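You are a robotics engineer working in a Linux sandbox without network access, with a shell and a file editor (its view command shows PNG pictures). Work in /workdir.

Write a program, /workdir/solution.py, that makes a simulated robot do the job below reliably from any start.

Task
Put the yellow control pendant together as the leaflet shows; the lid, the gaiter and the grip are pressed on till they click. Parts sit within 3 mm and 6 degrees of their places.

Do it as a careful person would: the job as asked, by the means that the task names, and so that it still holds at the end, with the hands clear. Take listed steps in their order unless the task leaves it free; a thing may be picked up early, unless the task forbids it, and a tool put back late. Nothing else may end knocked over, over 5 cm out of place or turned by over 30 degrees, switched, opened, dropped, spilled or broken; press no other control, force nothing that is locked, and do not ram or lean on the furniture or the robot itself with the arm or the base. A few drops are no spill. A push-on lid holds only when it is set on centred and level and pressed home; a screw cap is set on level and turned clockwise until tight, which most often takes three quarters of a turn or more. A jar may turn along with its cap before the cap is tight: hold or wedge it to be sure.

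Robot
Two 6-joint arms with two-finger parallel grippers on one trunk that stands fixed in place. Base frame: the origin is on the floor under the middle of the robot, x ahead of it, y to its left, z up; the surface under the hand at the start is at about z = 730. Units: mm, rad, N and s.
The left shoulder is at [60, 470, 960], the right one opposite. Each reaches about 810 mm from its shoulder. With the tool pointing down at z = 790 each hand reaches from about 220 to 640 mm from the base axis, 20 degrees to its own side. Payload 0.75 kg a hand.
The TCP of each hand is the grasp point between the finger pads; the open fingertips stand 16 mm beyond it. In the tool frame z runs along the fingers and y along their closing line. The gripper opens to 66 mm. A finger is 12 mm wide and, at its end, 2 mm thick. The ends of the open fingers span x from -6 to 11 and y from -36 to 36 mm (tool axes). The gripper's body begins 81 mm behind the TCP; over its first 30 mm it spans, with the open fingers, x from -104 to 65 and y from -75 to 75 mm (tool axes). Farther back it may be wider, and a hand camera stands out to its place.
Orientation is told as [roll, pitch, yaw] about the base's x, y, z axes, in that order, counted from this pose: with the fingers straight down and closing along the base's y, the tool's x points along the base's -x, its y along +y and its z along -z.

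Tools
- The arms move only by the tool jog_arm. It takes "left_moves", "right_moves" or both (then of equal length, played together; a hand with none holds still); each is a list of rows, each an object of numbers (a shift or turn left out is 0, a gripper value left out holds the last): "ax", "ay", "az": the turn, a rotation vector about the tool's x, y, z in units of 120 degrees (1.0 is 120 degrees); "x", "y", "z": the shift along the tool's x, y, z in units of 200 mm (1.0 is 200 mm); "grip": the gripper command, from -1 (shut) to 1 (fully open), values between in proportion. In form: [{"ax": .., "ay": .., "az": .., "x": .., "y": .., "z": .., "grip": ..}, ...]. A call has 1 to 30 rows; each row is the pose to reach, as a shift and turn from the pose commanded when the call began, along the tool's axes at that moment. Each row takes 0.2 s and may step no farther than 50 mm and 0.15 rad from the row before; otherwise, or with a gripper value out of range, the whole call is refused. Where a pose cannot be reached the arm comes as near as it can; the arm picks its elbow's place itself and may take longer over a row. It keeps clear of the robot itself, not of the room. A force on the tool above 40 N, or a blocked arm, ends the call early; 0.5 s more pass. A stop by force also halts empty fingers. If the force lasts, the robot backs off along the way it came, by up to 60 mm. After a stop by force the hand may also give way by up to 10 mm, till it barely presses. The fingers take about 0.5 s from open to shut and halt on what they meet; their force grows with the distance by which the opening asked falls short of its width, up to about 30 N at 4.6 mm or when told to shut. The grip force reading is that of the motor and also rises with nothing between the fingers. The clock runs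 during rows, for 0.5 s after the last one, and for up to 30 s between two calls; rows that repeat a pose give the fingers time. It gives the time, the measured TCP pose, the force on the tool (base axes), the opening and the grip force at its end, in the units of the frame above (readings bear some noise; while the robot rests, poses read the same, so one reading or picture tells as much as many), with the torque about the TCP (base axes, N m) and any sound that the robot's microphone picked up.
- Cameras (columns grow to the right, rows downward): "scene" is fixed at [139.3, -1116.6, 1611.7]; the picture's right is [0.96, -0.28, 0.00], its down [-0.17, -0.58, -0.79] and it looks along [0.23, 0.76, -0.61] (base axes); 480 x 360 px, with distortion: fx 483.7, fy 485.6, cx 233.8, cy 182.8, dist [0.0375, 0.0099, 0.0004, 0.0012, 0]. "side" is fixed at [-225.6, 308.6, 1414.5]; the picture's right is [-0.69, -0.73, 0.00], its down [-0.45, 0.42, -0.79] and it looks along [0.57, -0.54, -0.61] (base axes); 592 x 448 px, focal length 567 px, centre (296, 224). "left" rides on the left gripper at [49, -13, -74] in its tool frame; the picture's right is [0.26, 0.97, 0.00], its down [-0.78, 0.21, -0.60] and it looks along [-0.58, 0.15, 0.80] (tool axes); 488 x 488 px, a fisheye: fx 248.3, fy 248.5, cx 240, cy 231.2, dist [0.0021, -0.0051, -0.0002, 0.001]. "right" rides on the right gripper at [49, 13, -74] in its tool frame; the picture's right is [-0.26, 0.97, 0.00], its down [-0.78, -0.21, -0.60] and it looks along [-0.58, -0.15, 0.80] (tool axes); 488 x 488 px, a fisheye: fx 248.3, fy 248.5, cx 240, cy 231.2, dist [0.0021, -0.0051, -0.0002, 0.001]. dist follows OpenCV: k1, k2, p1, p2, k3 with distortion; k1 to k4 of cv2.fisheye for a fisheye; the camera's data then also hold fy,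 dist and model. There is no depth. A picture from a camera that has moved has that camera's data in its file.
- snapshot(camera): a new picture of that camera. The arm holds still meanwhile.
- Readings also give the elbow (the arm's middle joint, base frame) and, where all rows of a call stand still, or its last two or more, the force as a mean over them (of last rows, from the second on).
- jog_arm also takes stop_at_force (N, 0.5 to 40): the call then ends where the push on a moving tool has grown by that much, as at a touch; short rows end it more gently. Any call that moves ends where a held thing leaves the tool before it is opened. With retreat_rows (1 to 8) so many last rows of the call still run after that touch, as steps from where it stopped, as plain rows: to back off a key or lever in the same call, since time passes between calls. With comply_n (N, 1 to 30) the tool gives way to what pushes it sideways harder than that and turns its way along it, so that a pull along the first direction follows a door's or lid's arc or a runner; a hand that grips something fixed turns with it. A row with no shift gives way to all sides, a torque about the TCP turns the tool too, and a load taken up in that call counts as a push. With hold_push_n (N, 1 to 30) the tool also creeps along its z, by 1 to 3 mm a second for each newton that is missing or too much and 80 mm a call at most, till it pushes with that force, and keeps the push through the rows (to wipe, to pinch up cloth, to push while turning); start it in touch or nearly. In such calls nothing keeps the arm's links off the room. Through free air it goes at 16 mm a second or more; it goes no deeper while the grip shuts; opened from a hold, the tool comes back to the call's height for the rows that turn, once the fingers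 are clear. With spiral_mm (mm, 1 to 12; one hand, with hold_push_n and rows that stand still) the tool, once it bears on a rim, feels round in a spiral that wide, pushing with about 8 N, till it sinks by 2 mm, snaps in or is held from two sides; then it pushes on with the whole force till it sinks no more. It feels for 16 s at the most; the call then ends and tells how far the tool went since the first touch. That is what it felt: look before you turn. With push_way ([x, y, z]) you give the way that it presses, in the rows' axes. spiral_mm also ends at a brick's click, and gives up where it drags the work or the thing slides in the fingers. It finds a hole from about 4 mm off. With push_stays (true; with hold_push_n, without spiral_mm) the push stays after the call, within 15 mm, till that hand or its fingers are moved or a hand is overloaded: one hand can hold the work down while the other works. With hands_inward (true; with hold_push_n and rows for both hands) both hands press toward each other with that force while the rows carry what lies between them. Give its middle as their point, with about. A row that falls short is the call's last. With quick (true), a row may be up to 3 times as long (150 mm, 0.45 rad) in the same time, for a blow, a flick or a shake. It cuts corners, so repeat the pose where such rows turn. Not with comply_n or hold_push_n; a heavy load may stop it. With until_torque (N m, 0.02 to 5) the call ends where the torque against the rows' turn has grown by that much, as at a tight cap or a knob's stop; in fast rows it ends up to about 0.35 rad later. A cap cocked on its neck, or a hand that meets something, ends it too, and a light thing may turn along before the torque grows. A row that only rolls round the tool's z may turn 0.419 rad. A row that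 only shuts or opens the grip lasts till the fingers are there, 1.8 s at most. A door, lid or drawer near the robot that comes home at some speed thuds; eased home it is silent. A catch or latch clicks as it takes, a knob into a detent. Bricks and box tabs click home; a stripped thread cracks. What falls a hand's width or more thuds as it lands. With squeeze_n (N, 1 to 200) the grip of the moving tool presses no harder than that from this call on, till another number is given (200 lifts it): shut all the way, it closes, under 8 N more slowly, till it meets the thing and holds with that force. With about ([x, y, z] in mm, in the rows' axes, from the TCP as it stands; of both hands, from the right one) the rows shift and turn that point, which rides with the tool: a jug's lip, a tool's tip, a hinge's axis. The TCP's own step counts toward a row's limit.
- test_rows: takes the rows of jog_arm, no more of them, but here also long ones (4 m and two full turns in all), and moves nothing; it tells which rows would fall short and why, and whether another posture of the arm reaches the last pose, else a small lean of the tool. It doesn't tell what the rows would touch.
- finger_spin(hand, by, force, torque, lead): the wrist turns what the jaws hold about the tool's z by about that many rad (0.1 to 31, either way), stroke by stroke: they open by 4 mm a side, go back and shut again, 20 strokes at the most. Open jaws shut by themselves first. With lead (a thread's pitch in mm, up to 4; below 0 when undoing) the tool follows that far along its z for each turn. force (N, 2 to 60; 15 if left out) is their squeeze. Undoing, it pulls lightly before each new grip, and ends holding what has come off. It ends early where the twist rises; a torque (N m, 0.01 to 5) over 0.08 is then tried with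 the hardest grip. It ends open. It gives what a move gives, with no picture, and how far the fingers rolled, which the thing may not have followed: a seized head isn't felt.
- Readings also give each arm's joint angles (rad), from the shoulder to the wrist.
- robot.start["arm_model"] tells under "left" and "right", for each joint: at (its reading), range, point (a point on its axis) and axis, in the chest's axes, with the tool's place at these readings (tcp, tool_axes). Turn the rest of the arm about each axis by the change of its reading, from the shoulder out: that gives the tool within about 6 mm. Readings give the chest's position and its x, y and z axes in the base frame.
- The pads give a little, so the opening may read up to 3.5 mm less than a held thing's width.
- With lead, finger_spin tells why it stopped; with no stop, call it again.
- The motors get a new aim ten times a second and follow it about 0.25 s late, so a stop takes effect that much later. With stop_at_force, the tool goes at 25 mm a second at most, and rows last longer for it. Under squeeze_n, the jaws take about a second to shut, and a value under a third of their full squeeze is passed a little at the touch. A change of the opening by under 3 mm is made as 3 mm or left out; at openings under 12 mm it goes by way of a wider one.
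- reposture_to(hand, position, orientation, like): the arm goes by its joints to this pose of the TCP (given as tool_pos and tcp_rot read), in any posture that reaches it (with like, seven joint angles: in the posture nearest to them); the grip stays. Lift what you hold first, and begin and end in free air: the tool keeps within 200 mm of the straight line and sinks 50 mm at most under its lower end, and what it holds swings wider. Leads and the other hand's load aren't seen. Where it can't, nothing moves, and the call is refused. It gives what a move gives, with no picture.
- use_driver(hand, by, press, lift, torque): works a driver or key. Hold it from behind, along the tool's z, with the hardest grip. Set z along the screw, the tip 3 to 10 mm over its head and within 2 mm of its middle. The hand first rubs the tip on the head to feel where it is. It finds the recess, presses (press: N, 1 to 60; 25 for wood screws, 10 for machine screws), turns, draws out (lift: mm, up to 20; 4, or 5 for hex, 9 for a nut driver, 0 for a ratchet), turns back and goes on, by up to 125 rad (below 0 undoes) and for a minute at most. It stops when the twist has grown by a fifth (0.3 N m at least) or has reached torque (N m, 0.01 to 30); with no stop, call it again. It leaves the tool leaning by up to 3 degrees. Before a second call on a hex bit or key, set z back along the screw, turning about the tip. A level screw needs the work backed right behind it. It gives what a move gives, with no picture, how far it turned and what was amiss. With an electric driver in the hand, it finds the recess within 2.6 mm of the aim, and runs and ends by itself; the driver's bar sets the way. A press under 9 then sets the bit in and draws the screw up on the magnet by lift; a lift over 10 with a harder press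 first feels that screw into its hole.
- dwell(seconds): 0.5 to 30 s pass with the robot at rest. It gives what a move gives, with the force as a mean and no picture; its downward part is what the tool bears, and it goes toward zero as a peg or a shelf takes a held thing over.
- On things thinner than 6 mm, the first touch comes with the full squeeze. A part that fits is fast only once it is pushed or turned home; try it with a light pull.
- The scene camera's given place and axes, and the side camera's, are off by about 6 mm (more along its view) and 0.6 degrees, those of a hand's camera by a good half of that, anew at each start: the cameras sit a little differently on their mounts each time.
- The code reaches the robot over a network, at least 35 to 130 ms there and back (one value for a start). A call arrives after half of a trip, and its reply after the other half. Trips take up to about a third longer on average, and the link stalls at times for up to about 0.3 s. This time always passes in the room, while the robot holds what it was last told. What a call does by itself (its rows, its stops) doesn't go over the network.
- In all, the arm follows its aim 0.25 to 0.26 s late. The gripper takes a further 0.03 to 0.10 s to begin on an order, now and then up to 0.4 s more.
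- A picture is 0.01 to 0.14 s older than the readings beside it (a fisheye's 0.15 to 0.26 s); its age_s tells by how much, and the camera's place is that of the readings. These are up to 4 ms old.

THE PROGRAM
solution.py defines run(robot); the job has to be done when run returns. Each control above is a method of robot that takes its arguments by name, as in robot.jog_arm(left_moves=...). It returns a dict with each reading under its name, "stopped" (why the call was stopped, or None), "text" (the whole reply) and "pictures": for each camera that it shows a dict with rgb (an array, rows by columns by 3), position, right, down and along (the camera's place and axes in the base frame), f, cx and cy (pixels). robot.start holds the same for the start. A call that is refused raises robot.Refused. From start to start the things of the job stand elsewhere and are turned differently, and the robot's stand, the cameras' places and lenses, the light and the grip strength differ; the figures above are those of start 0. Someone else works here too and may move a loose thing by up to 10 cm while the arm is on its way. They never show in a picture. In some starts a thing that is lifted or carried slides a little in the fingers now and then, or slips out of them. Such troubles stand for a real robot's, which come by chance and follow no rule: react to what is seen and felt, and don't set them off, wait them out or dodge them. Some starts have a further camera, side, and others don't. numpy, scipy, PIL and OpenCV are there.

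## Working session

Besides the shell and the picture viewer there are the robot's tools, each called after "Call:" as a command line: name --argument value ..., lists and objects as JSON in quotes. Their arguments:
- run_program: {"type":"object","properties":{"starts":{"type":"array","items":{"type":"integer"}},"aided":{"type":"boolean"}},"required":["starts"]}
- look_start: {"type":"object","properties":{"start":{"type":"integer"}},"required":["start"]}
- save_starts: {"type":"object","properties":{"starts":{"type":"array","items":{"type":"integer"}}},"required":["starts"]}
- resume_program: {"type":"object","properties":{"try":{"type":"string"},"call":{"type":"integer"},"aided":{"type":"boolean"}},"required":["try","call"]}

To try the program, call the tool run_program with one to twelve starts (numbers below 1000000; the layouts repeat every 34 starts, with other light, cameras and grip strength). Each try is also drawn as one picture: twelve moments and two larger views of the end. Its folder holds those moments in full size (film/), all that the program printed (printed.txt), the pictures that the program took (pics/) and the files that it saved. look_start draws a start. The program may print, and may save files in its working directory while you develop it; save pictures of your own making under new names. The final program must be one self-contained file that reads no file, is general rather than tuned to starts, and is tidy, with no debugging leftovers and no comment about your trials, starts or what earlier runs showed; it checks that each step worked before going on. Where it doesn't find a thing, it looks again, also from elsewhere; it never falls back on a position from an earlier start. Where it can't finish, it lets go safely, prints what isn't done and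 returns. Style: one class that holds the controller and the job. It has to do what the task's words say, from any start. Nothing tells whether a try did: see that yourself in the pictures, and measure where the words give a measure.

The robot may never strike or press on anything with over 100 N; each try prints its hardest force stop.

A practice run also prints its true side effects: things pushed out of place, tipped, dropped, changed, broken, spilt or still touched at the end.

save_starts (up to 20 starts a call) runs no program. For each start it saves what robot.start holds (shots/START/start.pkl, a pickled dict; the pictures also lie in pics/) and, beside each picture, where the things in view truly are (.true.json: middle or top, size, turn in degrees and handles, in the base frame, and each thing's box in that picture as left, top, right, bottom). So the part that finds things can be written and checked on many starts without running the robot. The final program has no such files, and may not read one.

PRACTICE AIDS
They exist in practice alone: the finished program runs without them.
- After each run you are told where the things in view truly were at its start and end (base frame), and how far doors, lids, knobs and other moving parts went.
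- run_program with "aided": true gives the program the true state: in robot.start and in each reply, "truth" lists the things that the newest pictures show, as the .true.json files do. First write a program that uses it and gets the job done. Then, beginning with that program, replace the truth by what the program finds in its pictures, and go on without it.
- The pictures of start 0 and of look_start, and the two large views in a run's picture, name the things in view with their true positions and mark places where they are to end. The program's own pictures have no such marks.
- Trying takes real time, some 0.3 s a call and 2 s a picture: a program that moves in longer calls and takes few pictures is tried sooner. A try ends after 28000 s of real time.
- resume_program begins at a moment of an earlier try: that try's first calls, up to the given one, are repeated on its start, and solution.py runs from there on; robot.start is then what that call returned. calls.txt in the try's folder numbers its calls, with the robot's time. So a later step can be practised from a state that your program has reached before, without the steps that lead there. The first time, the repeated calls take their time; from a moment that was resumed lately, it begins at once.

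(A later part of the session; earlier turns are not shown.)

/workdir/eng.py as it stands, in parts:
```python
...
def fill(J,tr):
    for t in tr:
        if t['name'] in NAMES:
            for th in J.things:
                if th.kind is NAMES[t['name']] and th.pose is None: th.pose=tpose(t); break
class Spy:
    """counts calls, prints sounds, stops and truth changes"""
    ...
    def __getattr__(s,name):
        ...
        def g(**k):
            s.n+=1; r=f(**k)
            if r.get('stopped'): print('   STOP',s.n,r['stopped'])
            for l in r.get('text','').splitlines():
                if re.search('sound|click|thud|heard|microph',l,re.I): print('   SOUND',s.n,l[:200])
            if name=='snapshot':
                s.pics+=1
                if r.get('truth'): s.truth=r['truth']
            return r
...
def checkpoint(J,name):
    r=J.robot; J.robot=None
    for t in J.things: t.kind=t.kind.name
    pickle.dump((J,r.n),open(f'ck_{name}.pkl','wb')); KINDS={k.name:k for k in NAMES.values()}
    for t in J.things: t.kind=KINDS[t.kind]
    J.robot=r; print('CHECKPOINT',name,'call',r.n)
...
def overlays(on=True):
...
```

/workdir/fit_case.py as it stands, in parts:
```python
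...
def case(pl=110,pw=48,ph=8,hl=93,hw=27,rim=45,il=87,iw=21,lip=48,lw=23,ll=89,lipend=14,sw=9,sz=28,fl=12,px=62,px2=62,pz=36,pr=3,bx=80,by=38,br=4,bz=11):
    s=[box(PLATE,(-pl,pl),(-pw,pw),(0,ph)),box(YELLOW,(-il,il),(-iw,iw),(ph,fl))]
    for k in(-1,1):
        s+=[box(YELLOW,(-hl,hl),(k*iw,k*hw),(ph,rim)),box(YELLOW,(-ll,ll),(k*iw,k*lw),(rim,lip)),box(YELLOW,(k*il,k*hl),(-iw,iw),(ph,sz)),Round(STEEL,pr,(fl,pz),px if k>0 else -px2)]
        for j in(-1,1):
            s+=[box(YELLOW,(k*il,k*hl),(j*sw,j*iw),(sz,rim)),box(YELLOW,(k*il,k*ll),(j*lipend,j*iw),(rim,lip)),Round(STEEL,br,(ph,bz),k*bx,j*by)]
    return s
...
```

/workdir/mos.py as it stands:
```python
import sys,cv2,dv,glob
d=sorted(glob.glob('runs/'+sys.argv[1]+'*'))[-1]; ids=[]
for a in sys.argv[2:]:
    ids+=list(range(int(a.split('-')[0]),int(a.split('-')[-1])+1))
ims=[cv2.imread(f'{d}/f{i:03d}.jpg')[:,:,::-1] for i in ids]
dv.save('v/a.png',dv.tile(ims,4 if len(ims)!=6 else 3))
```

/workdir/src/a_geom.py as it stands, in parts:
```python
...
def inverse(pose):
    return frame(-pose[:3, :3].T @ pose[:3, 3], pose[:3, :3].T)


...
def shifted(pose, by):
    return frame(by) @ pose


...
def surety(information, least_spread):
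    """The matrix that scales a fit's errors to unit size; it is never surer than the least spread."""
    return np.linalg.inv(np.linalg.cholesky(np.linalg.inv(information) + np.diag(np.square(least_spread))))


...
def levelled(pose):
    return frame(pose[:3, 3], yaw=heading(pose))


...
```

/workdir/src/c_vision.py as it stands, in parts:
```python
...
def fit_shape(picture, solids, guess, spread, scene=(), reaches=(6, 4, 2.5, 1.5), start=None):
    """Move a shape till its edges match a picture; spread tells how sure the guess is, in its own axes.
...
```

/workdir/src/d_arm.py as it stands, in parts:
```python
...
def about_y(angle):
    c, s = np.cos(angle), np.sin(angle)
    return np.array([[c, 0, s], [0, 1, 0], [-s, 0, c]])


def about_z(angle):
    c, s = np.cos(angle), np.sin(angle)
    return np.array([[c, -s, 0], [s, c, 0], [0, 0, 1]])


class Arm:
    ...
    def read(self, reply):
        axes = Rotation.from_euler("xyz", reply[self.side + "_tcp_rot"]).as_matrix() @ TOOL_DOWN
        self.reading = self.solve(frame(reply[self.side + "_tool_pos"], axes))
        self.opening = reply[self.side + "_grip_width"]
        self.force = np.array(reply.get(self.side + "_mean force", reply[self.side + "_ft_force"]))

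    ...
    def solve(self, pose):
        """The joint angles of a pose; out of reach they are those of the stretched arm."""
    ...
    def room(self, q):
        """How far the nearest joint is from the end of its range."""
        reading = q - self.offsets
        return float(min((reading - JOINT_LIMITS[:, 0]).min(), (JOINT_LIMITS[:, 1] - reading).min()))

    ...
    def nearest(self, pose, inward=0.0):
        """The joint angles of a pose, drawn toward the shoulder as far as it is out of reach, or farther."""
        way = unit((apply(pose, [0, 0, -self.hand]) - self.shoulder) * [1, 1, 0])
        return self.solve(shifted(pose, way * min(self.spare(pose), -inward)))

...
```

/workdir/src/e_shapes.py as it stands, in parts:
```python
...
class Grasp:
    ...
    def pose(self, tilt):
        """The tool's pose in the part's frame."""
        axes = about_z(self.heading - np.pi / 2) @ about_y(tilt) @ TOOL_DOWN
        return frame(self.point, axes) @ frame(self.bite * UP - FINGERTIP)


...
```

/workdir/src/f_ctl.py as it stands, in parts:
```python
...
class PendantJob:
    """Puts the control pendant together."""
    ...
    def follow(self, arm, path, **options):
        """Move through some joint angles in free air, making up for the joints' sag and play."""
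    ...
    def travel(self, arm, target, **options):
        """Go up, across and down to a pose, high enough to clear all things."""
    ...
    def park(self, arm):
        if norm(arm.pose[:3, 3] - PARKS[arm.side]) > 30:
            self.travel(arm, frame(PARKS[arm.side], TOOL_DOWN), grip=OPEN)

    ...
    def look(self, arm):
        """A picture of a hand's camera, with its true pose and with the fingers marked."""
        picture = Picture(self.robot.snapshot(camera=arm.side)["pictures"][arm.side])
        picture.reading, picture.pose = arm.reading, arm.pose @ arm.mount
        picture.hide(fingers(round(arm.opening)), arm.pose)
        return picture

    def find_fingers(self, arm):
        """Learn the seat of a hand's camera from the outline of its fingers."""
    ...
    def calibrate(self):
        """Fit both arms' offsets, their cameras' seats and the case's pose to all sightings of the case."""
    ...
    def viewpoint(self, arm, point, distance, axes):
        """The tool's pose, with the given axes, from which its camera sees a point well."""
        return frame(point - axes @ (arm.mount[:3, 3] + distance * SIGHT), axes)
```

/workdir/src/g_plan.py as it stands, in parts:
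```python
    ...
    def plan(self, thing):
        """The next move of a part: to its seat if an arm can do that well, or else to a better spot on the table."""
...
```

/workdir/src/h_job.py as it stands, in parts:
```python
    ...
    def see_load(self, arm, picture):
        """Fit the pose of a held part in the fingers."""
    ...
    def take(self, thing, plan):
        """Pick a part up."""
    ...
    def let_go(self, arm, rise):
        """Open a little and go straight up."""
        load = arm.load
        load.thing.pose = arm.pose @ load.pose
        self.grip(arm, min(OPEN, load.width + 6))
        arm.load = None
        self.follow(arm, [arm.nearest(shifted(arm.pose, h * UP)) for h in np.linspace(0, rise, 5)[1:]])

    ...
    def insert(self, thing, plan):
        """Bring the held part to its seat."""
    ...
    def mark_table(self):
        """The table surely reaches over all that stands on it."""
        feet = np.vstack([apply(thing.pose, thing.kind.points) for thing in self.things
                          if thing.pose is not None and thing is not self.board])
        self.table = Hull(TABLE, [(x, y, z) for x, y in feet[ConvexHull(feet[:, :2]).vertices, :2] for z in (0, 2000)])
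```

```bash
cd /workdir; ls runs | tail -1; cat runs/013*/printed.txt | grep -v '\]     \[' | cut -c1-170
```

```text
013_start9
PLAN joystick board left 0.5176104298419499 Grasp(point=(36.0, 0, 10), heading=1.5707963267948966, width=22, bite=4, cost=0.0, seats=True) 0.0 (array([315., -25.]), np.fl
[297.9] travel right [ 330. -330.  950.] 1 30.0
[301.2] travel left [409.19  89.13 857.5 ] 1 30.0
  fit#1 [305.3] pick joystick board 0.723 [ 5.3   1.04 -0.42  0.   -0.01 -0.01] 0
[315.8] at grasp [ 0.24 -0.4   1.01  0.    0.    0.  ] [-0.4 -0.7  1.5]
[318.4] closed 21.1 33.0 [-0.03 -0.57  0.6   0.    0.    0.  ] [-0.86  0.6   4.12]
  fit#2 [319.8] load 0.741 [ -1.8    0.44  -0.56  -5.89  -0.94 -13.78]
[319.8] travel left [343.17   3.13 772.63] 1 22.2
[329.4] aside [-0.36  1.07  0.24 -0.    0.    0.01] [-2.9  3.5  2.2]
PLAN joystick board right -0.18573389514618321 Grasp(point=(36.0, 0, 10), heading=0.0, width=22, bite=4, cost=0.0, seats=True) 0.0 None
[333.4] travel left [330. 300. 950.] 1 30.0
[337.4] travel right [342.48  -2.01 845.5 ] 1 30.0
  fit#3 [341.3] pick joystick board 0.866 [-1.94 -0.51 -0.52 -0.   -0.01  0.02] 0
[353.1] at grasp [-0.2  -0.09 -0.29 -0.    0.    0.  ] [ 0.1 -0.1  1.3]
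[355.8] closed 20.9 32.9 [-0.14 -0.02 -0.69 -0.    0.    0.  ] [-0.28 -1.18  4.01]
  fit#4 [357.1] load 0.859 [ 0.69  0.09  0.49 -5.27  4.27 -6.6 ]
[357.1] travel right [ 416.87 -160.02  808.31] 2 30.0
  fit#5 [378.8] load 0.714 [ 0.09  0.1  -0.21  2.95  3.82  1.37]
  fit#6 [378.8] work 0.604 [-0.1   0.09  0.24  0.15  0.22  0.29]
[378.8] hover [-0.77 -0.39 22.27  5.48 -3.82 -0.23]
  fit#7 [381.6] load 0.715 [ 0.02  0.   -0.02  1.85  0.93 -0.13]
  fit#8 [381.6] work 0.589 [-0.1   0.19  0.28  0.3  -0.35  0.79]
[381.6] hover [-0.25  0.16 23.01  6.81 -5.67 -1.  ]
[385.4] down 15.5 [ 0.59  0.43 15.81  7.95 -7.45 -0.42] [ 0.3 -0.1  0.5] None 20.9
[386.4] down 11.5 [-0.07  0.08 11.1   8.17 -7.26 -0.02] [1.  0.2 0.7] None 20.9
[387.4] down 5.75 [ 0.24  0.3   5.98  8.36 -7.16 -1.69] [1.2 0.7 0.3] None 20.9
[388.4] down -2 [-0.02  0.52  0.33  7.57 -6.95 -1.33] [-0.7 -1.4  6.5] None 20.9
  fit#9 [388.4] load 0.618 [ 0.06  0.01 -0.1   0.84 -0.36 -0.13]
[388.4] end [-0.    0.46  0.23  7.16 -7.76 -1.46]
  fit#10 [393.0] work 0.548 [-0.58  0.54  0.34  1.58 -0.28  0.07]
  fit#11 [393.0] placed 0.508 [-0.81 -0.28 -0.96 -0.01  0.    0.  ]
   TRUE joystick board [-1.   -0.05 65.  ] yaw 0.0 tilt 0 [758.0, 833.0]
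CHECKPOINT 4 call 219
PLAN keypad right -0.3788931560608884 Grasp(point=(12, 0, 21), heading=1.5707963267948966, width=16, bite=5, cost=0.0, seats=True) 0.0 None
[393.0] travel right [ 412.49 -335.01  797.9 ] 4 30.0
  fit#12 [398.5] pick keypad 0.607 [ 4.81 -0.97  0.08  0.   -0.   -0.02] 0
[411.1] at grasp [ 0.23  0.8   0.47 -0.    0.   -0.01] [-0.1 -0.5  1.4]
[414.5] closed 14.6 15.7 [-0.69 -0.94 -1.11  0.    0.   -0.01] [-0.38 -0.4   3.03]
  fit#13 [415.9] load 0.624 [  0.62  -0.41  -0.97  -5.21 -37.56  19.72]
[415.9] travel right [ 421.52 -113.86  815.71] 4 23.1
  fit#14 [430.1] load 0.239 [ 0.13  0.06  0.01 -0.51 -4.1   2.05]
  fit#15 [430.1] work 0.599 [-0.35  0.02 -0.26 -2.66  1.34 -0.51]
[430.1] hover [-0.07 -0.68  7.92 -7.52 -1.54  1.61]
  fit#16 [442.5] load 0.246 [ 0.02  0.04  0.06 -0.26 -5.76  1.34]
  fit#17 [442.5] work 0.601 [-0.21 -0.05 -0.21 -2.79  0.36 -0.15]
[442.5] hover [ -0.42  -0.49   7.25 -12.32  -2.14   2.63]
[453.5] down 5 [ 0.02 -0.08  5.6  -2.83  1.31 -0.69] [ 0.1  0.3 -0.5] None 14.6
[454.5] down 1 [ 0.03  0.18  1.39 -1.6   2.39 -0.3 ] [-0.2  1.2  1.9] None 14.6
[455.5] down 0.5 [-0.18  0.19  0.38 -1.56  2.42 -0.22] [1.3 0.1 3.9] None 14.6
[456.5] down -2 [-0.08  0.28  0.38 -1.57  2.42 -0.23] [-0.7 -1.   7.8] None 14.6
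  fit#18 [456.5] load 0.505 [-1.12 -0.37  1.   -3.61 24.15  3.99]
[456.5] end [-0.38  1.42  1.38 22.78  4.55  3.65]
  fit#19 [461.4] work 0.659 [-0.49 -0.03 -0.03 -0.58  0.27 -0.91]
  fit#20 [461.4] placed 0.769 [-1.31  0.17  5.26 -0.03  0.01  0.  ]
   TRUE rubber keypad [-26.02  -0.36  44.  ] yaw -180.0 tilt 0 [760.0, 788.0]
CHECKPOINT 5 call 257
PLAN gasket left 3.5893876105001787 Grasp(point=(70, 0, 2.5), heading=1.5707963267948966, width=54, bite=2, cost=0.23333333333333334, seats=True) 27.999999999999996 (arra
[461.4] travel right [ 330. -330.  950.] 1 30.0
[469.2] travel left [505.27 217.06 783.18] 1 30.0
  fit#21 [474.4] pick gasket 0.924 [ 2.69  5.71  1.42 -0.    0.   -0.01] 28.0
[486.7] at grasp [ 0.42 -0.41 -0.01  0.    0.    0.  ] [-2.7  0.7  1.6]
[491.9] closed 25.6 8.2 [ 0.42  1.67 -0.57  0.    0.   -0.  ] [-1.61  0.12  1.48]
  fit#22 [493.3] load 0.105 [ 0.44  0.03 -0.63 -0.09 -4.43 -0.39]
[493.3] travel left [515.    27.83 763.06] 1 26.8
[505.7] aside [-2.62  1.98  0.79 -0.01 -0.01 -0.  ] [-2.1  2.4  4.5]
PLAN gasket right 1.2041166299785144 Grasp(point=(70, 0, 2.5), heading=1.5707963267948966, width=54, bite=2, cost=0.23333333333333334, seats=True) 10.000000000000012 None
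[509.3] travel left [330. 300. 950.] 1 30.0
[515.8] travel right [ 517.26 -126.37  773.15] 1 30.0
  fit#23 [521.1] pick gasket 0.991 [-2.3   0.03  0.27  0.    0.    0.01] 10.0
[540.6] at grasp [ 0.09  0.17 -0.09  0.    0.    0.  ] [-4.  -3.1  2. ]
[546.2] closed 25.5 8.3 [-2.78 -0.94 -0.58  0.01 -0.01  0.  ] [-0.82 -0.95  1.57]
  fit#24 [547.6] load 0.109 [-1.27 -0.07  1.1  -0.06 17.65  1.06]
[547.6] travel right [ 416.46 -197.23  859.43] 2 30.0
  fit#25 [557.4] load 0.92 [-0.27  0.44 -0.15 -3.25 -3.31 -5.59]
  fit#26 [557.4] work 0.569 [-0.74  0.54  0.58 -2.64 -1.14  0.27]
[557.4] hover [-0.18 -0.8   7.12 -6.08 -3.92 -4.32]
  fit#27 [569.9] load 0.966 [-0.01 -0.01  0.04  0.24  0.3   0.41]
  fit#28 [569.9] work 0.531 [-0.92  0.7   0.74 -2.83 -1.82 -0.49]
[569.9] hover [ 0.29 -0.12  8.24  3.04 -4.52  1.98]
[576.1] down 5 [-1.19 -0.67  4.49  2.48 -2.22  4.64] [0.1 0.6 1.1] None 53.3
[577.1] down 1 [-0.54 -0.46  3.78  2.39 -4.18  4.33] [-2.  -2.5  8.1] None 53.3
[577.1] BLOCKED
  fit#29 [577.1] load 0.773 [ 0.19 -0.01 -0.28  0.2  -0.66 -0.71]
[577.1] end [-0.56 -0.65  3.51  1.71 -4.34  3.62]
   STOP 314 stopped in row 5 (right hand): the held thing left the tool; the commanded pose is now the measured one
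  fit#30 [582.2] work 0.734 [-0.37 -0.02  0.61  0.9  -0.14 -0.17]
  fit#31 [582.2] placed 0.974 [-0.14 -0.18  1.17  0.03 -0.01  0.  ]
   TRUE lid gasket [-0.95 -1.05 48.  ] yaw 0.0 tilt 4 [774.0, 783.0]
CHECKPOINT 6 call 316
PLAN lid right 0.8821707380612058 Grasp(point=(30, 0, 9), heading=-1.5707963267948966, width=54, bite=2.5, cost=0.2, seats=True) 10.000000000000012 None
[582.2] travel right [262.7   51.37 786.15] 1 24.9
  fit#32 [590.4] pick lid 0.789 [ 3.52  3.19  0.28  0.   -0.   -0.02] 10.0
[612.5] at grasp [ 0.61 -0.19 -0.32  0.   -0.   -0.  ] [-1.4 -3.2  0. ]
[615.1] closed 53.0 33.0 [ 2.22 -0.08 -0.35  0.    0.01 -0.  ] [-0.19 -1.64  2.41]
  fit#33 [616.5] load 0.822 [-1.41 -0.01  0.7   0.61 -3.69 -2.74]
[616.5] travel right [ 419.19 -154.35  864.24] 2 30.0
  fit#34 [626.2] load 0.815 [ 0.11 -0.05  0.11 -3.56  0.44  0.05]
  fit#35 [626.2] work 0.427 [ 0.24  0.03  0.62 -0.02  2.3  -4.7 ]
[626.2] hover [ 0.31  0.23 12.82 -5.31  1.68  6.11]
  fit#36 [631.5] load 0.817 [ 0.    0.   -0.03  0.31 -0.67 -0.07]
  fit#37 [631.5] work 0.404 [ 0.46  0.22  0.56  0.25  2.17 -4.15]
[631.5] hover [-0.25  0.16 12.93 -2.87 -0.6  -0.72]
[632.9] down 8 [-0.1   0.71  7.79  0.5  -0.56 -2.23] [ 0.  -0.3 -0.1] None 53.0
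[633.9] down 4 [-0.21  0.84  5.29  0.65 -0.38 -0.04] [-0.4 -1.2  1.5] None 53.0
[634.9] down 2 [ 0.11  0.85  4.89  0.53 -2.3   0.6 ] [-2.  -4.  10.3] None 53.0
[634.9] BLOCKED
  fit#38 [634.9] load 0.805 [-0.02  0.01  0.05  1.73  1.56 -0.14]
[634.9] end [ 0.12  0.87  4.94  1.98 -4.12  0.46]
  fit#39 [639.5] work 0.571 [-0.3   0.24  4.27  1.93 -0.3  -1.91]
  fit#40 [639.5] placed 0.869 [ 0.03  0.1   0.27  0.02 -0.   -0.  ]
   TRUE pendant lid [-0.  0. 52.] yaw 0.0 tilt 1 [774.0, 791.0]
CHECKPOINT 7 call 350
PLAN gaiter right -0.2936185736001067 Grasp(point=(0, 0, 31), heading=0, width=14, bite=3, cost=0.0, seats=True) 0.0 None
[639.5] travel right [ 504.22 -296.09  804.3 ] 1 27.4
  fit#41 [644.3] pick gaiter 0.961 [ 5.99  2.39 -0.07 -0.    0.   -0.01] 0
[654.5] at grasp [-0.51  0.09  0.04 -0.   -0.    0.  ] [1.1 0.4 0.7]
[658.4] closed 12.9 17.3 [-0.06  0.07  0.74 -0.   -0.    0.  ] [-0.97 -0.77  7.82]
  fit#42 [659.8] load 0.956 [ 0.1  -0.56 -0.55 -1.97 -2.47  0.01]
[659.8] travel right [ 420.   -160.22  887.64] 2 30.0
  fit#43 [671.4] load 0.956 [-0.03 -0.01 -0.2   4.75 -0.32 -0.1 ]
  fit#44 [671.4] work 0.64 [-0.54 -0.16  2.66 -1.68  1.15 -2.62]
[671.4] hover [-0.34 -1.11 52.43 -6.24  6.61  5.59]
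  fit#45 [676.6] load 0.946 [-0.03 -0.05 -0.24  3.19  0.12 -0.09]
  fit#46 [676.6] work 0.633 [-0.69 -0.26  3.05 -1.48  1.89 -2.09]
[676.6] hover [-0.01 -0.28 53.61 -5.4   5.54  5.03]
[678.6] down 25 [ 0.93  0.52 25.68 -2.72  2.67  4.75] [-0.1  0.8  1.5] None 13.1
[679.6] down 21 [ 0.42  0.71 21.07 -3.46  4.57  5.08] [0.6 0.8 1.1] None 13.1
[680.8] down 10.5 [ 0.71  0.64 10.52 -2.18  3.07  4.08] [ 0.9 -0.1  1. ] None 13.1
[682.0] down -2 [ 1.27  1.33  1.77 -1.44  2.44  4.8 ] [-0.9 -0.9  7. ] None 13.1
[683.7] press 5 [-0.02  0.02 -0.52] [-2.09 -2.95 -0.25] [-1.1 -0.6 14.5] 13.1
[685.3] press 10 [-0.22 -0.07 -0.62] [-2.11 -3.96 -0.32] [ 1.4  0.4 18.1] 13.1
   SOUND 377 heard: snap
[686.9] press 15 [-0.81 -0.46 -1.51] [-0.13 -2.98 -0.34] [-0.2 -1.3 19.8] 13.1
[688.5] press 20 [-0.81 -0.36 -1.71] [-0.17 -2.91 -2.35] [ 1.  -0.2 25.6] 13.1
[690.1] press 25 [-1.01 -0.46 -1.81] [-0.18 -2.91 -2.38] [ 0.1  0.2 28.7] 13.1
[691.7] press 30 [-1.21 -0.45 -2.21] [-0.21 -2.91 -2.42] [-0.3  0.3 36.1] 13.1
[693.1] eased [-0.9  -0.29 -1.19] [-1.  -2.4  9.6]
[693.1] pressed [ 0.35  0.98  0.58 -2.73  2.93  5.89]
  fit#47 [693.1] load 0.952 [-0.21 -0.03  0.58 -8.55  3.69 -0.31]
[693.1] end [ 0.48  0.81  1.17 -2.21 -6.36  5.57]
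  fit#48 [697.8] work 0.635 [-0.83 -0.12  3.35 -1.91 -2.36 -1.15]
  fit#49 [697.8] placed 0.952 [-0.1  -0.24  0.83  0.03  0.01 -0.  ]
   TRUE stick gaiter [35.06 -0.17 73.  ] yaw -151.0 tilt 1 [785.0, 821.0]
CHECKPOINT 8 call 386
PLAN collar right -0.0857164875491874 Grasp(point=(0, 0, 5.5), heading=0, width=50.5, bite=3.5, cost=0.0, seats=True) 10.000000000000012 None
[697.8] travel right [ 256.11 -299.    780.16] 1 30.0
  fit#50 [705.4] pick collar 0.792 [-0.55 -3.29  0.11 -0.    0.    0.01] 10.0
[715.4] at grasp [-0.52  1.03  0.35 -0.   -0.   -0.  ] [-1.4 -1.4  0.4]
[718.6] closed 50.2 11.8 [-0.99  1.43 -0.09 -0.01  0.    0.  ] [-0.98 -1.31  2.51]
  fit#51 [720.0] load 0.601 [ 0.42  0.89 -0.04 12.25 -6.22 -2.27]
[720.0] travel right [ 419.1 -160.6  858.3] 2 28.9
  fit#52 [729.4] load 0.538 [  0.2   -0.82  -0.39 -26.25  -3.14  -1.9 ]
  fit#53 [729.4] work 0.531 [-0.37  0.77  3.98 11.35 -5.84  1.87]
[729.4] hover [-1.32 -1.25 19.1   6.62 35.2  -7.68]
  fit#54 [737.1] load 0.608 [ 0.07  0.08 -0.1   6.74 -2.89 -1.27]
  fit#55 [737.1] work 0.518 [-0.16  0.65  4.04 10.38 -5.58  1.54]
[737.1] hover [ 0.23  0.26 23.24 -7.85 -4.22  2.18]
[751.0] down 6 [ 0.86  0.92  7.16 -3.23 -4.   -2.09] [-0.7  1.   0.9] None 50.2
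[752.1] down 2 [ 0.07  0.75  1.54 -2.87 -1.79 -1.67] [0.1 0.4 1.6] None 50.2
[753.1] down 1 [-0.12  0.72  1.26 -4.86 -1.73 -1.39] [0.5 0.7 0.9] None 50.2
[754.1] down -2 [ 0.29  0.87 -0.87 -2.88 -3.73 -1.44] [ 0.1 -0.3  3.3] None 50.2
  fit#56 [754.1] load 0.486 [-0.35  0.71  1.08  7.81 -3.51 -1.82]
[754.1] end [  1.     1.19   0.22  -6.83 -11.33  -3.25]
  fit#57 [758.7] work 0.465 [-0.92  0.06  3.52  1.13 -3.08  4.53]
  fit#58 [758.7] placed 0.684 [-0.25  0.07  0.15 -0.    0.03  0.  ]
   TRUE clamp collar [34.06 -0.22 64.  ] yaw 89.0 tilt 1 [789.0, 799.0]
CHECKPOINT 9 call 421
PLAN grip right -0.37931643561730305 Grasp(point=(0, 0, 14), heading=0, width=25, bite=6, cost=0.0, seats=True) 0.0 None
[758.7] travel right [ 279.94 -150.23  797.5 ] 1 26.4
  fit#59 [764.8] pick grip 0.971 [-0.19 -3.12 -0.04  0.   -0.    0.  ] 0
[773.6] at grasp [-0.51 -0.18 -0.88 -0.    0.    0.01] [0.5 0.3 0.1]
[776.2] closed 20.9 32.5 [-0.15 -0.18 -1.1  -0.    0.01  0.  ] [0.63 0.45 5.  ]
  fit#60 [777.6] load 0.584 [ -0.09  -0.88  -0.4  -45.8   -2.02  -0.06]
[777.6] travel right [ 416.63 -160.9   865.57] 2 30.0
  fit#61 [789.1] load 0.949 [ 0.13  0.73  0.33 39.89  6.58 -0.45]
  fit#62 [789.1] work 0.6 [-1.01 -0.11  3.22  1.17 -2.3   5.02]
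[789.1] hover [  1.2   -0.97  15.95   5.4  -41.59   1.46]
  fit#63 [801.5] load 0.948 [-0.02  0.08  0.08  1.59  3.33 -0.05]
  fit#64 [801.5] work 0.588 [-1.06  0.19  3.24  0.73 -2.05  3.78]
[801.5] hover [ 0.03  0.29 19.9   3.34 -3.4  -1.54]
[803.0] down 16 [ 0.04  0.57 16.58  5.36 -5.41 -1.1 ] [-0.4 -0.2  0.5] None 23.9
[804.0] down 12 [ 0.22  0.75 12.17  3.48 -5.21 -0.8 ] [0.6 1.6 1.3] None 23.9
[805.0] down 6 [ 0.84  0.89  9.36  4.45 -7.16 -0.49] [-0.6 -1.2  6.5] None 23.9
[805.0] BLOCKED
  fit#65 [805.0] load 0.941 [-0.03 -0.04  0.03 -3.2   2.27 -0.06]
[805.0] end [ 0.81  0.93  9.39  6.9  -4.1  -0.53]
  fit#66 [809.4] work 0.679 [-0.8   0.64  3.41 12.76 -3.75  3.88]
  fit#67 [809.4] placed 0.943 [-0.19 -0.7  -0.25 -0.01  0.01 -0.  ]
   TRUE stick grip [ 35.16  -2.16 104.  ] yaw -136.0 tilt 1 [820.0, 847.0]
CHECKPOINT 10 call 451
[809.4] travel right [ 330. -330.  950.] 1 30.0
```

```bash
cd /workdir
python mos.py 013 22 24 25 29 31 33 38 40 49 58 60 67
```

```text
(no output)
```

View /workdir/v/a.png

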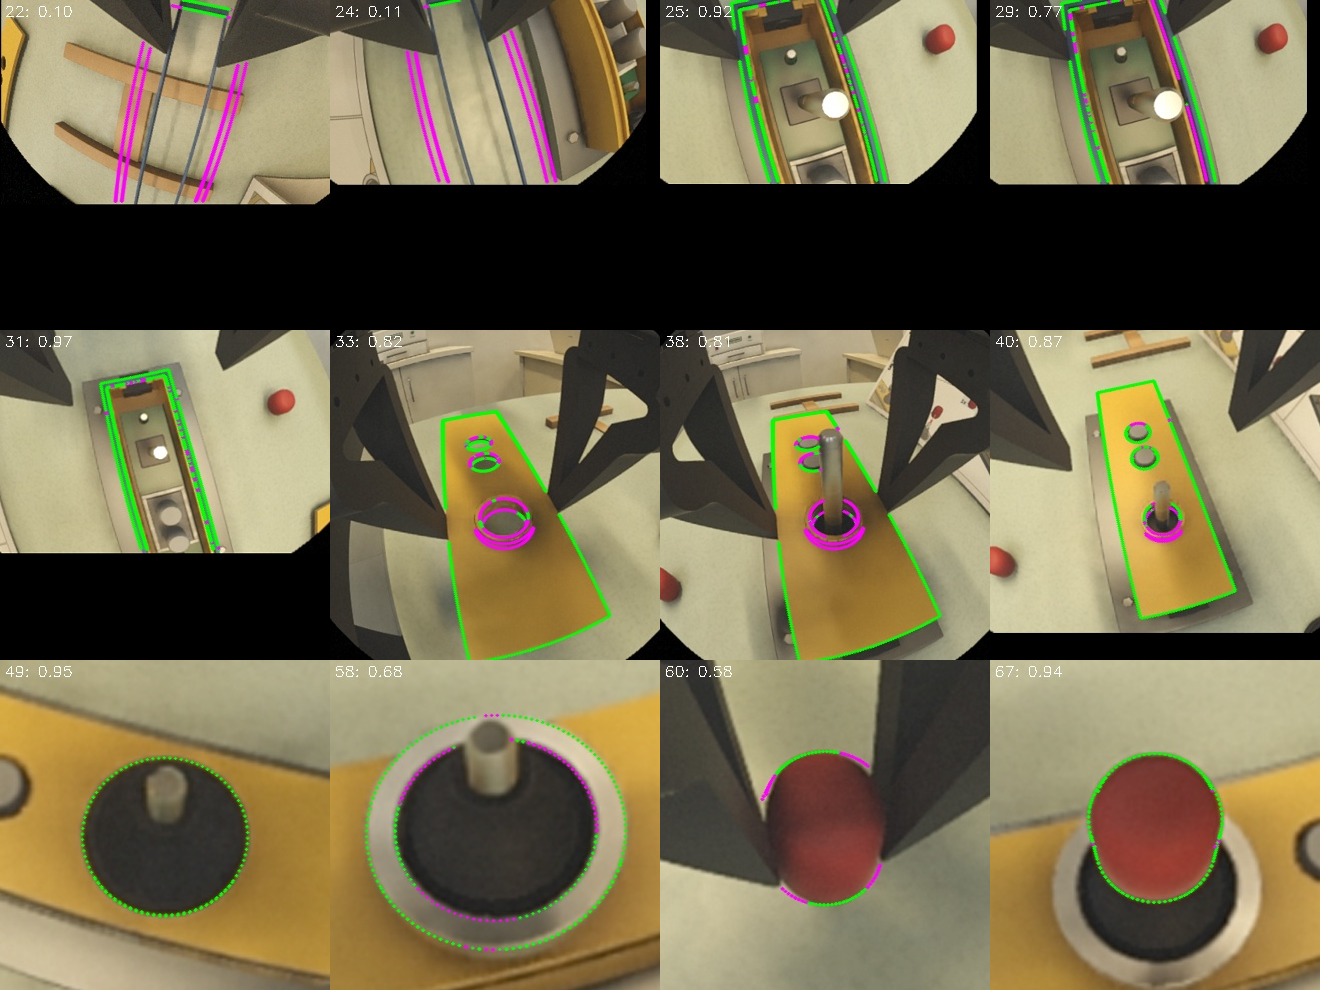

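```bash
cd /workdir && python - <<'E'
s=open('eng.py').read()
s=s.replace("""            if name=='snapshot':
                s.pics+=1""","""            for h in ('left','right'):
                w=r.get(h+'_grip_width')
                if w is not None and name=='jog_arm' and 'grip' not in (k.get(h+'_moves') or [{}])[0] and abs(w-s.last.get(h,w))>.3: print('   WIDTH',s.n,h,s.last[h],'->',w,r[h+'_grasp_force'],'t',r['time'])
                if w is not None: s.last[h]=w
            if name=='snapshot':
                s.pics+=1""")
s+='''
def axes(az,tilt,yaw): return about_z(az)@about_y(-tilt)@about_z(yaw-az)@TOOL_DOWN
def aided_start(robot,left=True):
    J=PendantJob(Spy(robot)); R,L=J.right,J.left; fill(J,robot.start['truth']); J.mark_table()
    J.park(L); J.park(R); J.find_fingers(R)
    def cal(arm,views):
        for d,tilt,side,yaw in views:
            P=J.case.pose[:3,3]+30*UP; az=np.arctan2(*(P-arm.shoulder)[1::-1]); T=J.viewpoint(arm,P,d,axes(az+side,tilt,az+yaw))
            if arm.room(arm.solve(T))<.03: print('skip'); continue
            J.travel(arm,T); p=J.look(arm); n=len(arm.sightings)
            T,a,inf=fit_shape(p,CASE.solids,J.case.pose,(15,15,15,.08,.08,.08),reaches=(24,18,12,8,6,4,2.5,1.5) if n<2 else (8,5,3,1.5))
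            print('case',a,gap(J.case.pose,T))
            if a>.35: arm.sightings.append((p.reading,inverse(p.pose)@T,surety(inf,[.15]*3+[.001]*3))); J.calibrate()
    c0=J.case.pose
    cal(R,[(260,0,0,-.7),(220,0,0,.8),(200,.5,0,0),(200,.45,1.5,-1.5),(200,.45,-1.5,1.5),(200,.3,3.1,-2.3)])
    if left:
        J.park(R); J.find_fingers(L); cal(L,[(330,.5,0,0),(330,.6,0,1.2),(330,.6,0,-1.2)]); J.park(L)
    E=levelled(J.case.pose@inverse(c0)); E[2,3]=0
    for t in J.things[1:]:
        if t.pose is not None: t.pose=E@t.pose
    return J
'''
open('eng.py','w').write(s)
E
cat > solution.py <<'E'
import sys; sys.path.insert(0,'/workdir')
from eng import *
overlays()
def run(robot):
    J=aided_start(robot,left=False); R=J.right; checkpoint(J,'cal')
    p=J.parts[6]; pl=J.plan(p); print(pl.hold.grasp,pl.spot)
    for sq in (10,3):
        GASKET.squeeze=sq
        J.take(p,pl)
        for k in range(3):
            r=J.robot.dwell(seconds=4); print('dwell',r['right_grip_width'],r['right_grasp_force'])
        T=R.pose
        J.follow(R,[R.nearest(shifted(T,40*UP))]); print(R.opening)
        J.follow(R,[R.nearest(shifted(T,[0,-60,40]))]); print(R.opening)
        J.travel(R,shifted(p.goal,60*UP)@pl.last_turn@pl.hold.pose); print('above',R.opening)
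        for h in (40,30,20,12,8):
            J.follow(R,[R.nearest(shifted(p.goal,h*UP)@pl.last_turn@pl.hold.pose)]); print(h,R.opening)
        J.see_load(R,J.look(R))
        J.follow(R,[R.nearest(shifted(R.pose,40*UP))]); print(R.opening)
        J.travel(R,T); print('back',R.opening)
        J.follow(R,[R.nearest(shifted(T,-29*UP))]); J.let_go(R,30); p.pose=levelled(p.pose); p.pose[2,3]=742
E
python -c "import solution"
```

```text
(no output)
```

Call:
run_program --starts '[28]' --aided true

```text
start 28: the program ran to its end; ended at 164 s after 82 calls; force stops 0; side effects: none; picture: runs/014_start28/film.png
truly, at the start (base frame, mm): pendant case middle [370.0, -210.0, 754.0], turned -90.0 degrees; slot grommet middle [289.0, -158.0, 739.0], turned 173.0 degrees; damper ring middle [271.0, -541.0, 736.0], turned -173.0 degrees; slot grommet middle [286.0, -211.0, 739.0], turned 93.0 degrees; damper ring middle [378.0, -434.0, 736.0], turned 173.0 degrees; joystick board middle [338.0, 10.0, 779.0], turned 106.0 degrees; rubber keypad middle [449.0, -390.0, 744.0], turned 128.0 degrees; lid gasket middle [437.0, 47.0, 744.0], turned -83.0 degrees; clamp collar middle [215.0, -227.0, 734.0], turned -44.0 degrees; pendant lid middle [227.0, 16.0, 738.0], turned -102.0 degrees; stick gaiter middle [288.0, -403.0, 747.0], turned -95.0 degrees; stick grip middle [288.0, -275.0, 743.0], turned -69.0 degrees; wooden board rest middle [399.0, 42.0, 736.0], turned -83.0 degrees; pendant leaflet middle [633.0, -165.0, 863.0], turned -84.0 degrees
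truly, at the end (base frame, mm): pendant case middle [370.0, -210.0, 754.0], turned -90.0 degrees; slot grommet middle [289.0, -158.0, 739.0], turned 173.0 degrees; damper ring middle [271.0, -541.0, 736.0], turned -173.0 degrees; slot grommet middle [286.0, -211.0, 739.0], turned 93.0 degrees; damper ring middle [378.0, -434.0, 736.0], turned 173.0 degrees; joystick board middle [336.0, 10.0, 779.0], turned 106.0 degrees; rubber keypad middle [449.0, -390.0, 744.0], turned 128.0 degrees; lid gasket middle [433.0, 45.0, 744.0], turned -82.0 degrees; clamp collar middle [215.0, -227.0, 734.0], turned -44.0 degrees; pendant lid middle [227.0, 16.0, 738.0], turned -102.0 degrees; stick gaiter middle [288.0, -403.0, 747.0], turned -95.0 degrees; stick grip middle [288.0, -275.0, 743.0], turned -69.0 degrees; wooden board rest middle [398.0, 42.0, 736.0], turned -83.0 degrees; pendant leaflet middle [633.0, -165.0, 863.0], turned -84.0 degrees
245584 [ 4.38 -3.19  0.4  -0.02 -0.    0.03]
[10.0] calib [-0.07  0.2  -0.21  0.26 -0.49  0.38] [0. 0. 0. 0. 0. 0.] [ 369.97 -210.21  730.15] -89.6 0.852
[10.0] travel right [ 379.76 -215.05  893.46] 1 30.0
  fit#4 case 0.632675899289724 [-0.08 -1.59  1.01 -0.03  0.01  0.  ]
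[14.3] calib [ 0.72 -0.07  0.31 -0.76 -1.55  0.95] [0. 0. 0. 0. 0. 0.] [ 371.88 -209.78  730.07] -88.5 0.415
skip
[14.3] travel right [ 393.57 -257.46  861.48] 1 30.0
  fit#5 case 0.658012970813588 [-0.05 -0.58 -0.53  0.02 -0.   -0.  ]
[19.8] calib [-0.    0.43 -0.5  -0.6  -1.04  1.89] [0. 0. 0. 0. 0. 0.] [ 375.95 -211.72  730.09] -90.2 0.49
[19.8] travel right [ 350.21 -169.17  862.85] 1 30.0
  fit#6 case 0.6682327906861958 [-0.05 -0.11  0.55 -0.    0.   -0.  ]
[26.2] calib [ 0.    0.37 -0.38 -0.57 -1.13  2.  ] [0. 0. 0. 0. 0. 0.] [ 375.7  -211.73  730.08] -90.4 0.524
[26.2] travel right [ 392.32 -191.35  871.23] 1 30.0
  fit#7 case 0.7673158077356662 [-0.39 -0.06  0.26 -0.01  0.    0.  ]
[34.3] calib [-0.    0.42 -0.49 -0.61 -1.08  2.22] [0. 0. 0. 0. 0. 0.] [ 376.11 -211.54  730.06] -90.6 0.57
CHECKPOINT cal call 17
Grasp(point=(70, 0, 2.5), heading=1.5707963267948966, width=54, bite=2, cost=0.23333333333333334, seats=True) None
[34.3] travel right [453.49 -29.16 785.15] 1 30.0
  fit#8 [38.1] pick gasket 0.964 [-0.88 -1.07  0.55 -0.   -0.    0.01] 10.0
[57.0] at grasp [-0.27 -0.76 -0.09  0.    0.   -0.  ] [-2.2 -3.   1.5]
[62.3] closed 26.0 8.3 [-1.86 -1.37 -1.59  0.01 -0.    0.  ] [1.33 0.85 2.75]
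  fit#9 [63.6] load 0.105 [-1.34 -0.    0.75 -0.08 11.38  0.04]
dwell 26.0 8.1
dwell 26.0 8.5
dwell 26.0 8.3
26.0
26.0
[79.5] travel right [ 376.91 -137.23  849.49] 2 23.8
above 26.0
40 26.0
30 26.0
20 26.0
12 26.0
8 26.0
  fit#10 [90.7] load 0.383 [  0.3    1.83   5.77  -8.    67.96 -27.53]
26.0
[92.0] travel right [452.02 -28.62 785.14] 3 30.0
back 26.0
[103.7] travel right [451.02 -30.57 785.15] 1 25.3
  fit#11 [105.3] pick gasket 0.979 [-0.26 -1.8   0.37 -0.   -0.    0.03] 10.0
[117.1] at grasp [ 0.27  0.74 -1.2   0.   -0.   -0.  ] [-2.3 -2.2  0.4]
[121.8] closed 31.7 2.1 [-0.89  0.1  -1.71  0.01 -0.   -0.  ] [-1.41 -2.29  1.12]
  fit#12 [123.2] load 0.123 [-1.09 -0.4   0.7  -0.16 10.88  5.79]
dwell 31.7 1.9
dwell 31.7 1.4
dwell 31.7 2.5
31.7
31.7
[139.0] travel right [ 376.91 -137.23  849.49] 2 23.9
above 31.7
40 31.7
30 31.7
20 31.7
12 31.7
8 31.7
  fit#13 [150.3] load 0.407 [ -0.01   2.09   4.79 -10.03  51.85 -30.96]
31.7
[151.7] travel right [450.35 -30.1  787.15] 3 30.0
back 31.7
```

```bash
cd /workdir; sed -n '/CHECKPOINT/,$p' runs/014*/printed.txt | cut -c1-170
```

```text
CHECKPOINT cal call 17
Grasp(point=(70, 0, 2.5), heading=1.5707963267948966, width=54, bite=2, cost=0.23333333333333334, seats=True) None
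[34.3] travel right [453.49 -29.16 785.15] 1 30.0
  fit#8 [38.1] pick gasket 0.964 [-0.88 -1.07  0.55 -0.   -0.    0.01] 10.0
[57.0] at grasp [-0.27 -0.76 -0.09  0.    0.   -0.  ] [-2.2 -3.   1.5]
[62.3] closed 26.0 8.3 [-1.86 -1.37 -1.59  0.01 -0.    0.  ] [1.33 0.85 2.75]
  fit#9 [63.6] load 0.105 [-1.34 -0.    0.75 -0.08 11.38  0.04]
dwell 26.0 8.1
dwell 26.0 8.5
dwell 26.0 8.3
26.0
26.0
[79.5] travel right [ 376.91 -137.23  849.49] 2 23.8
above 26.0
40 26.0
30 26.0
20 26.0
12 26.0
8 26.0
  fit#10 [90.7] load 0.383 [  0.3    1.83   5.77  -8.    67.96 -27.53]
26.0
[92.0] travel right [452.02 -28.62 785.14] 3 30.0
back 26.0
[103.7] travel right [451.02 -30.57 785.15] 1 25.3
  fit#11 [105.3] pick gasket 0.979 [-0.26 -1.8   0.37 -0.   -0.    0.03] 10.0
[117.1] at grasp [ 0.27  0.74 -1.2   0.   -0.   -0.  ] [-2.3 -2.2  0.4]
[121.8] closed 31.7 2.1 [-0.89  0.1  -1.71  0.01 -0.   -0.  ] [-1.41 -2.29  1.12]
  fit#12 [123.2] load 0.123 [-1.09 -0.4   0.7  -0.16 10.88  5.79]
dwell 31.7 1.9
dwell 31.7 1.4
dwell 31.7 2.5
31.7
31.7
[139.0] travel right [ 376.91 -137.23  849.49] 2 23.9
above 31.7
40 31.7
30 31.7
20 31.7
12 31.7
8 31.7
  fit#13 [150.3] load 0.407 [ -0.01   2.09   4.79 -10.03  51.85 -30.96]
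31.7
[151.7] travel right [450.35 -30.1  787.15] 3 30.0
back 31.7
```

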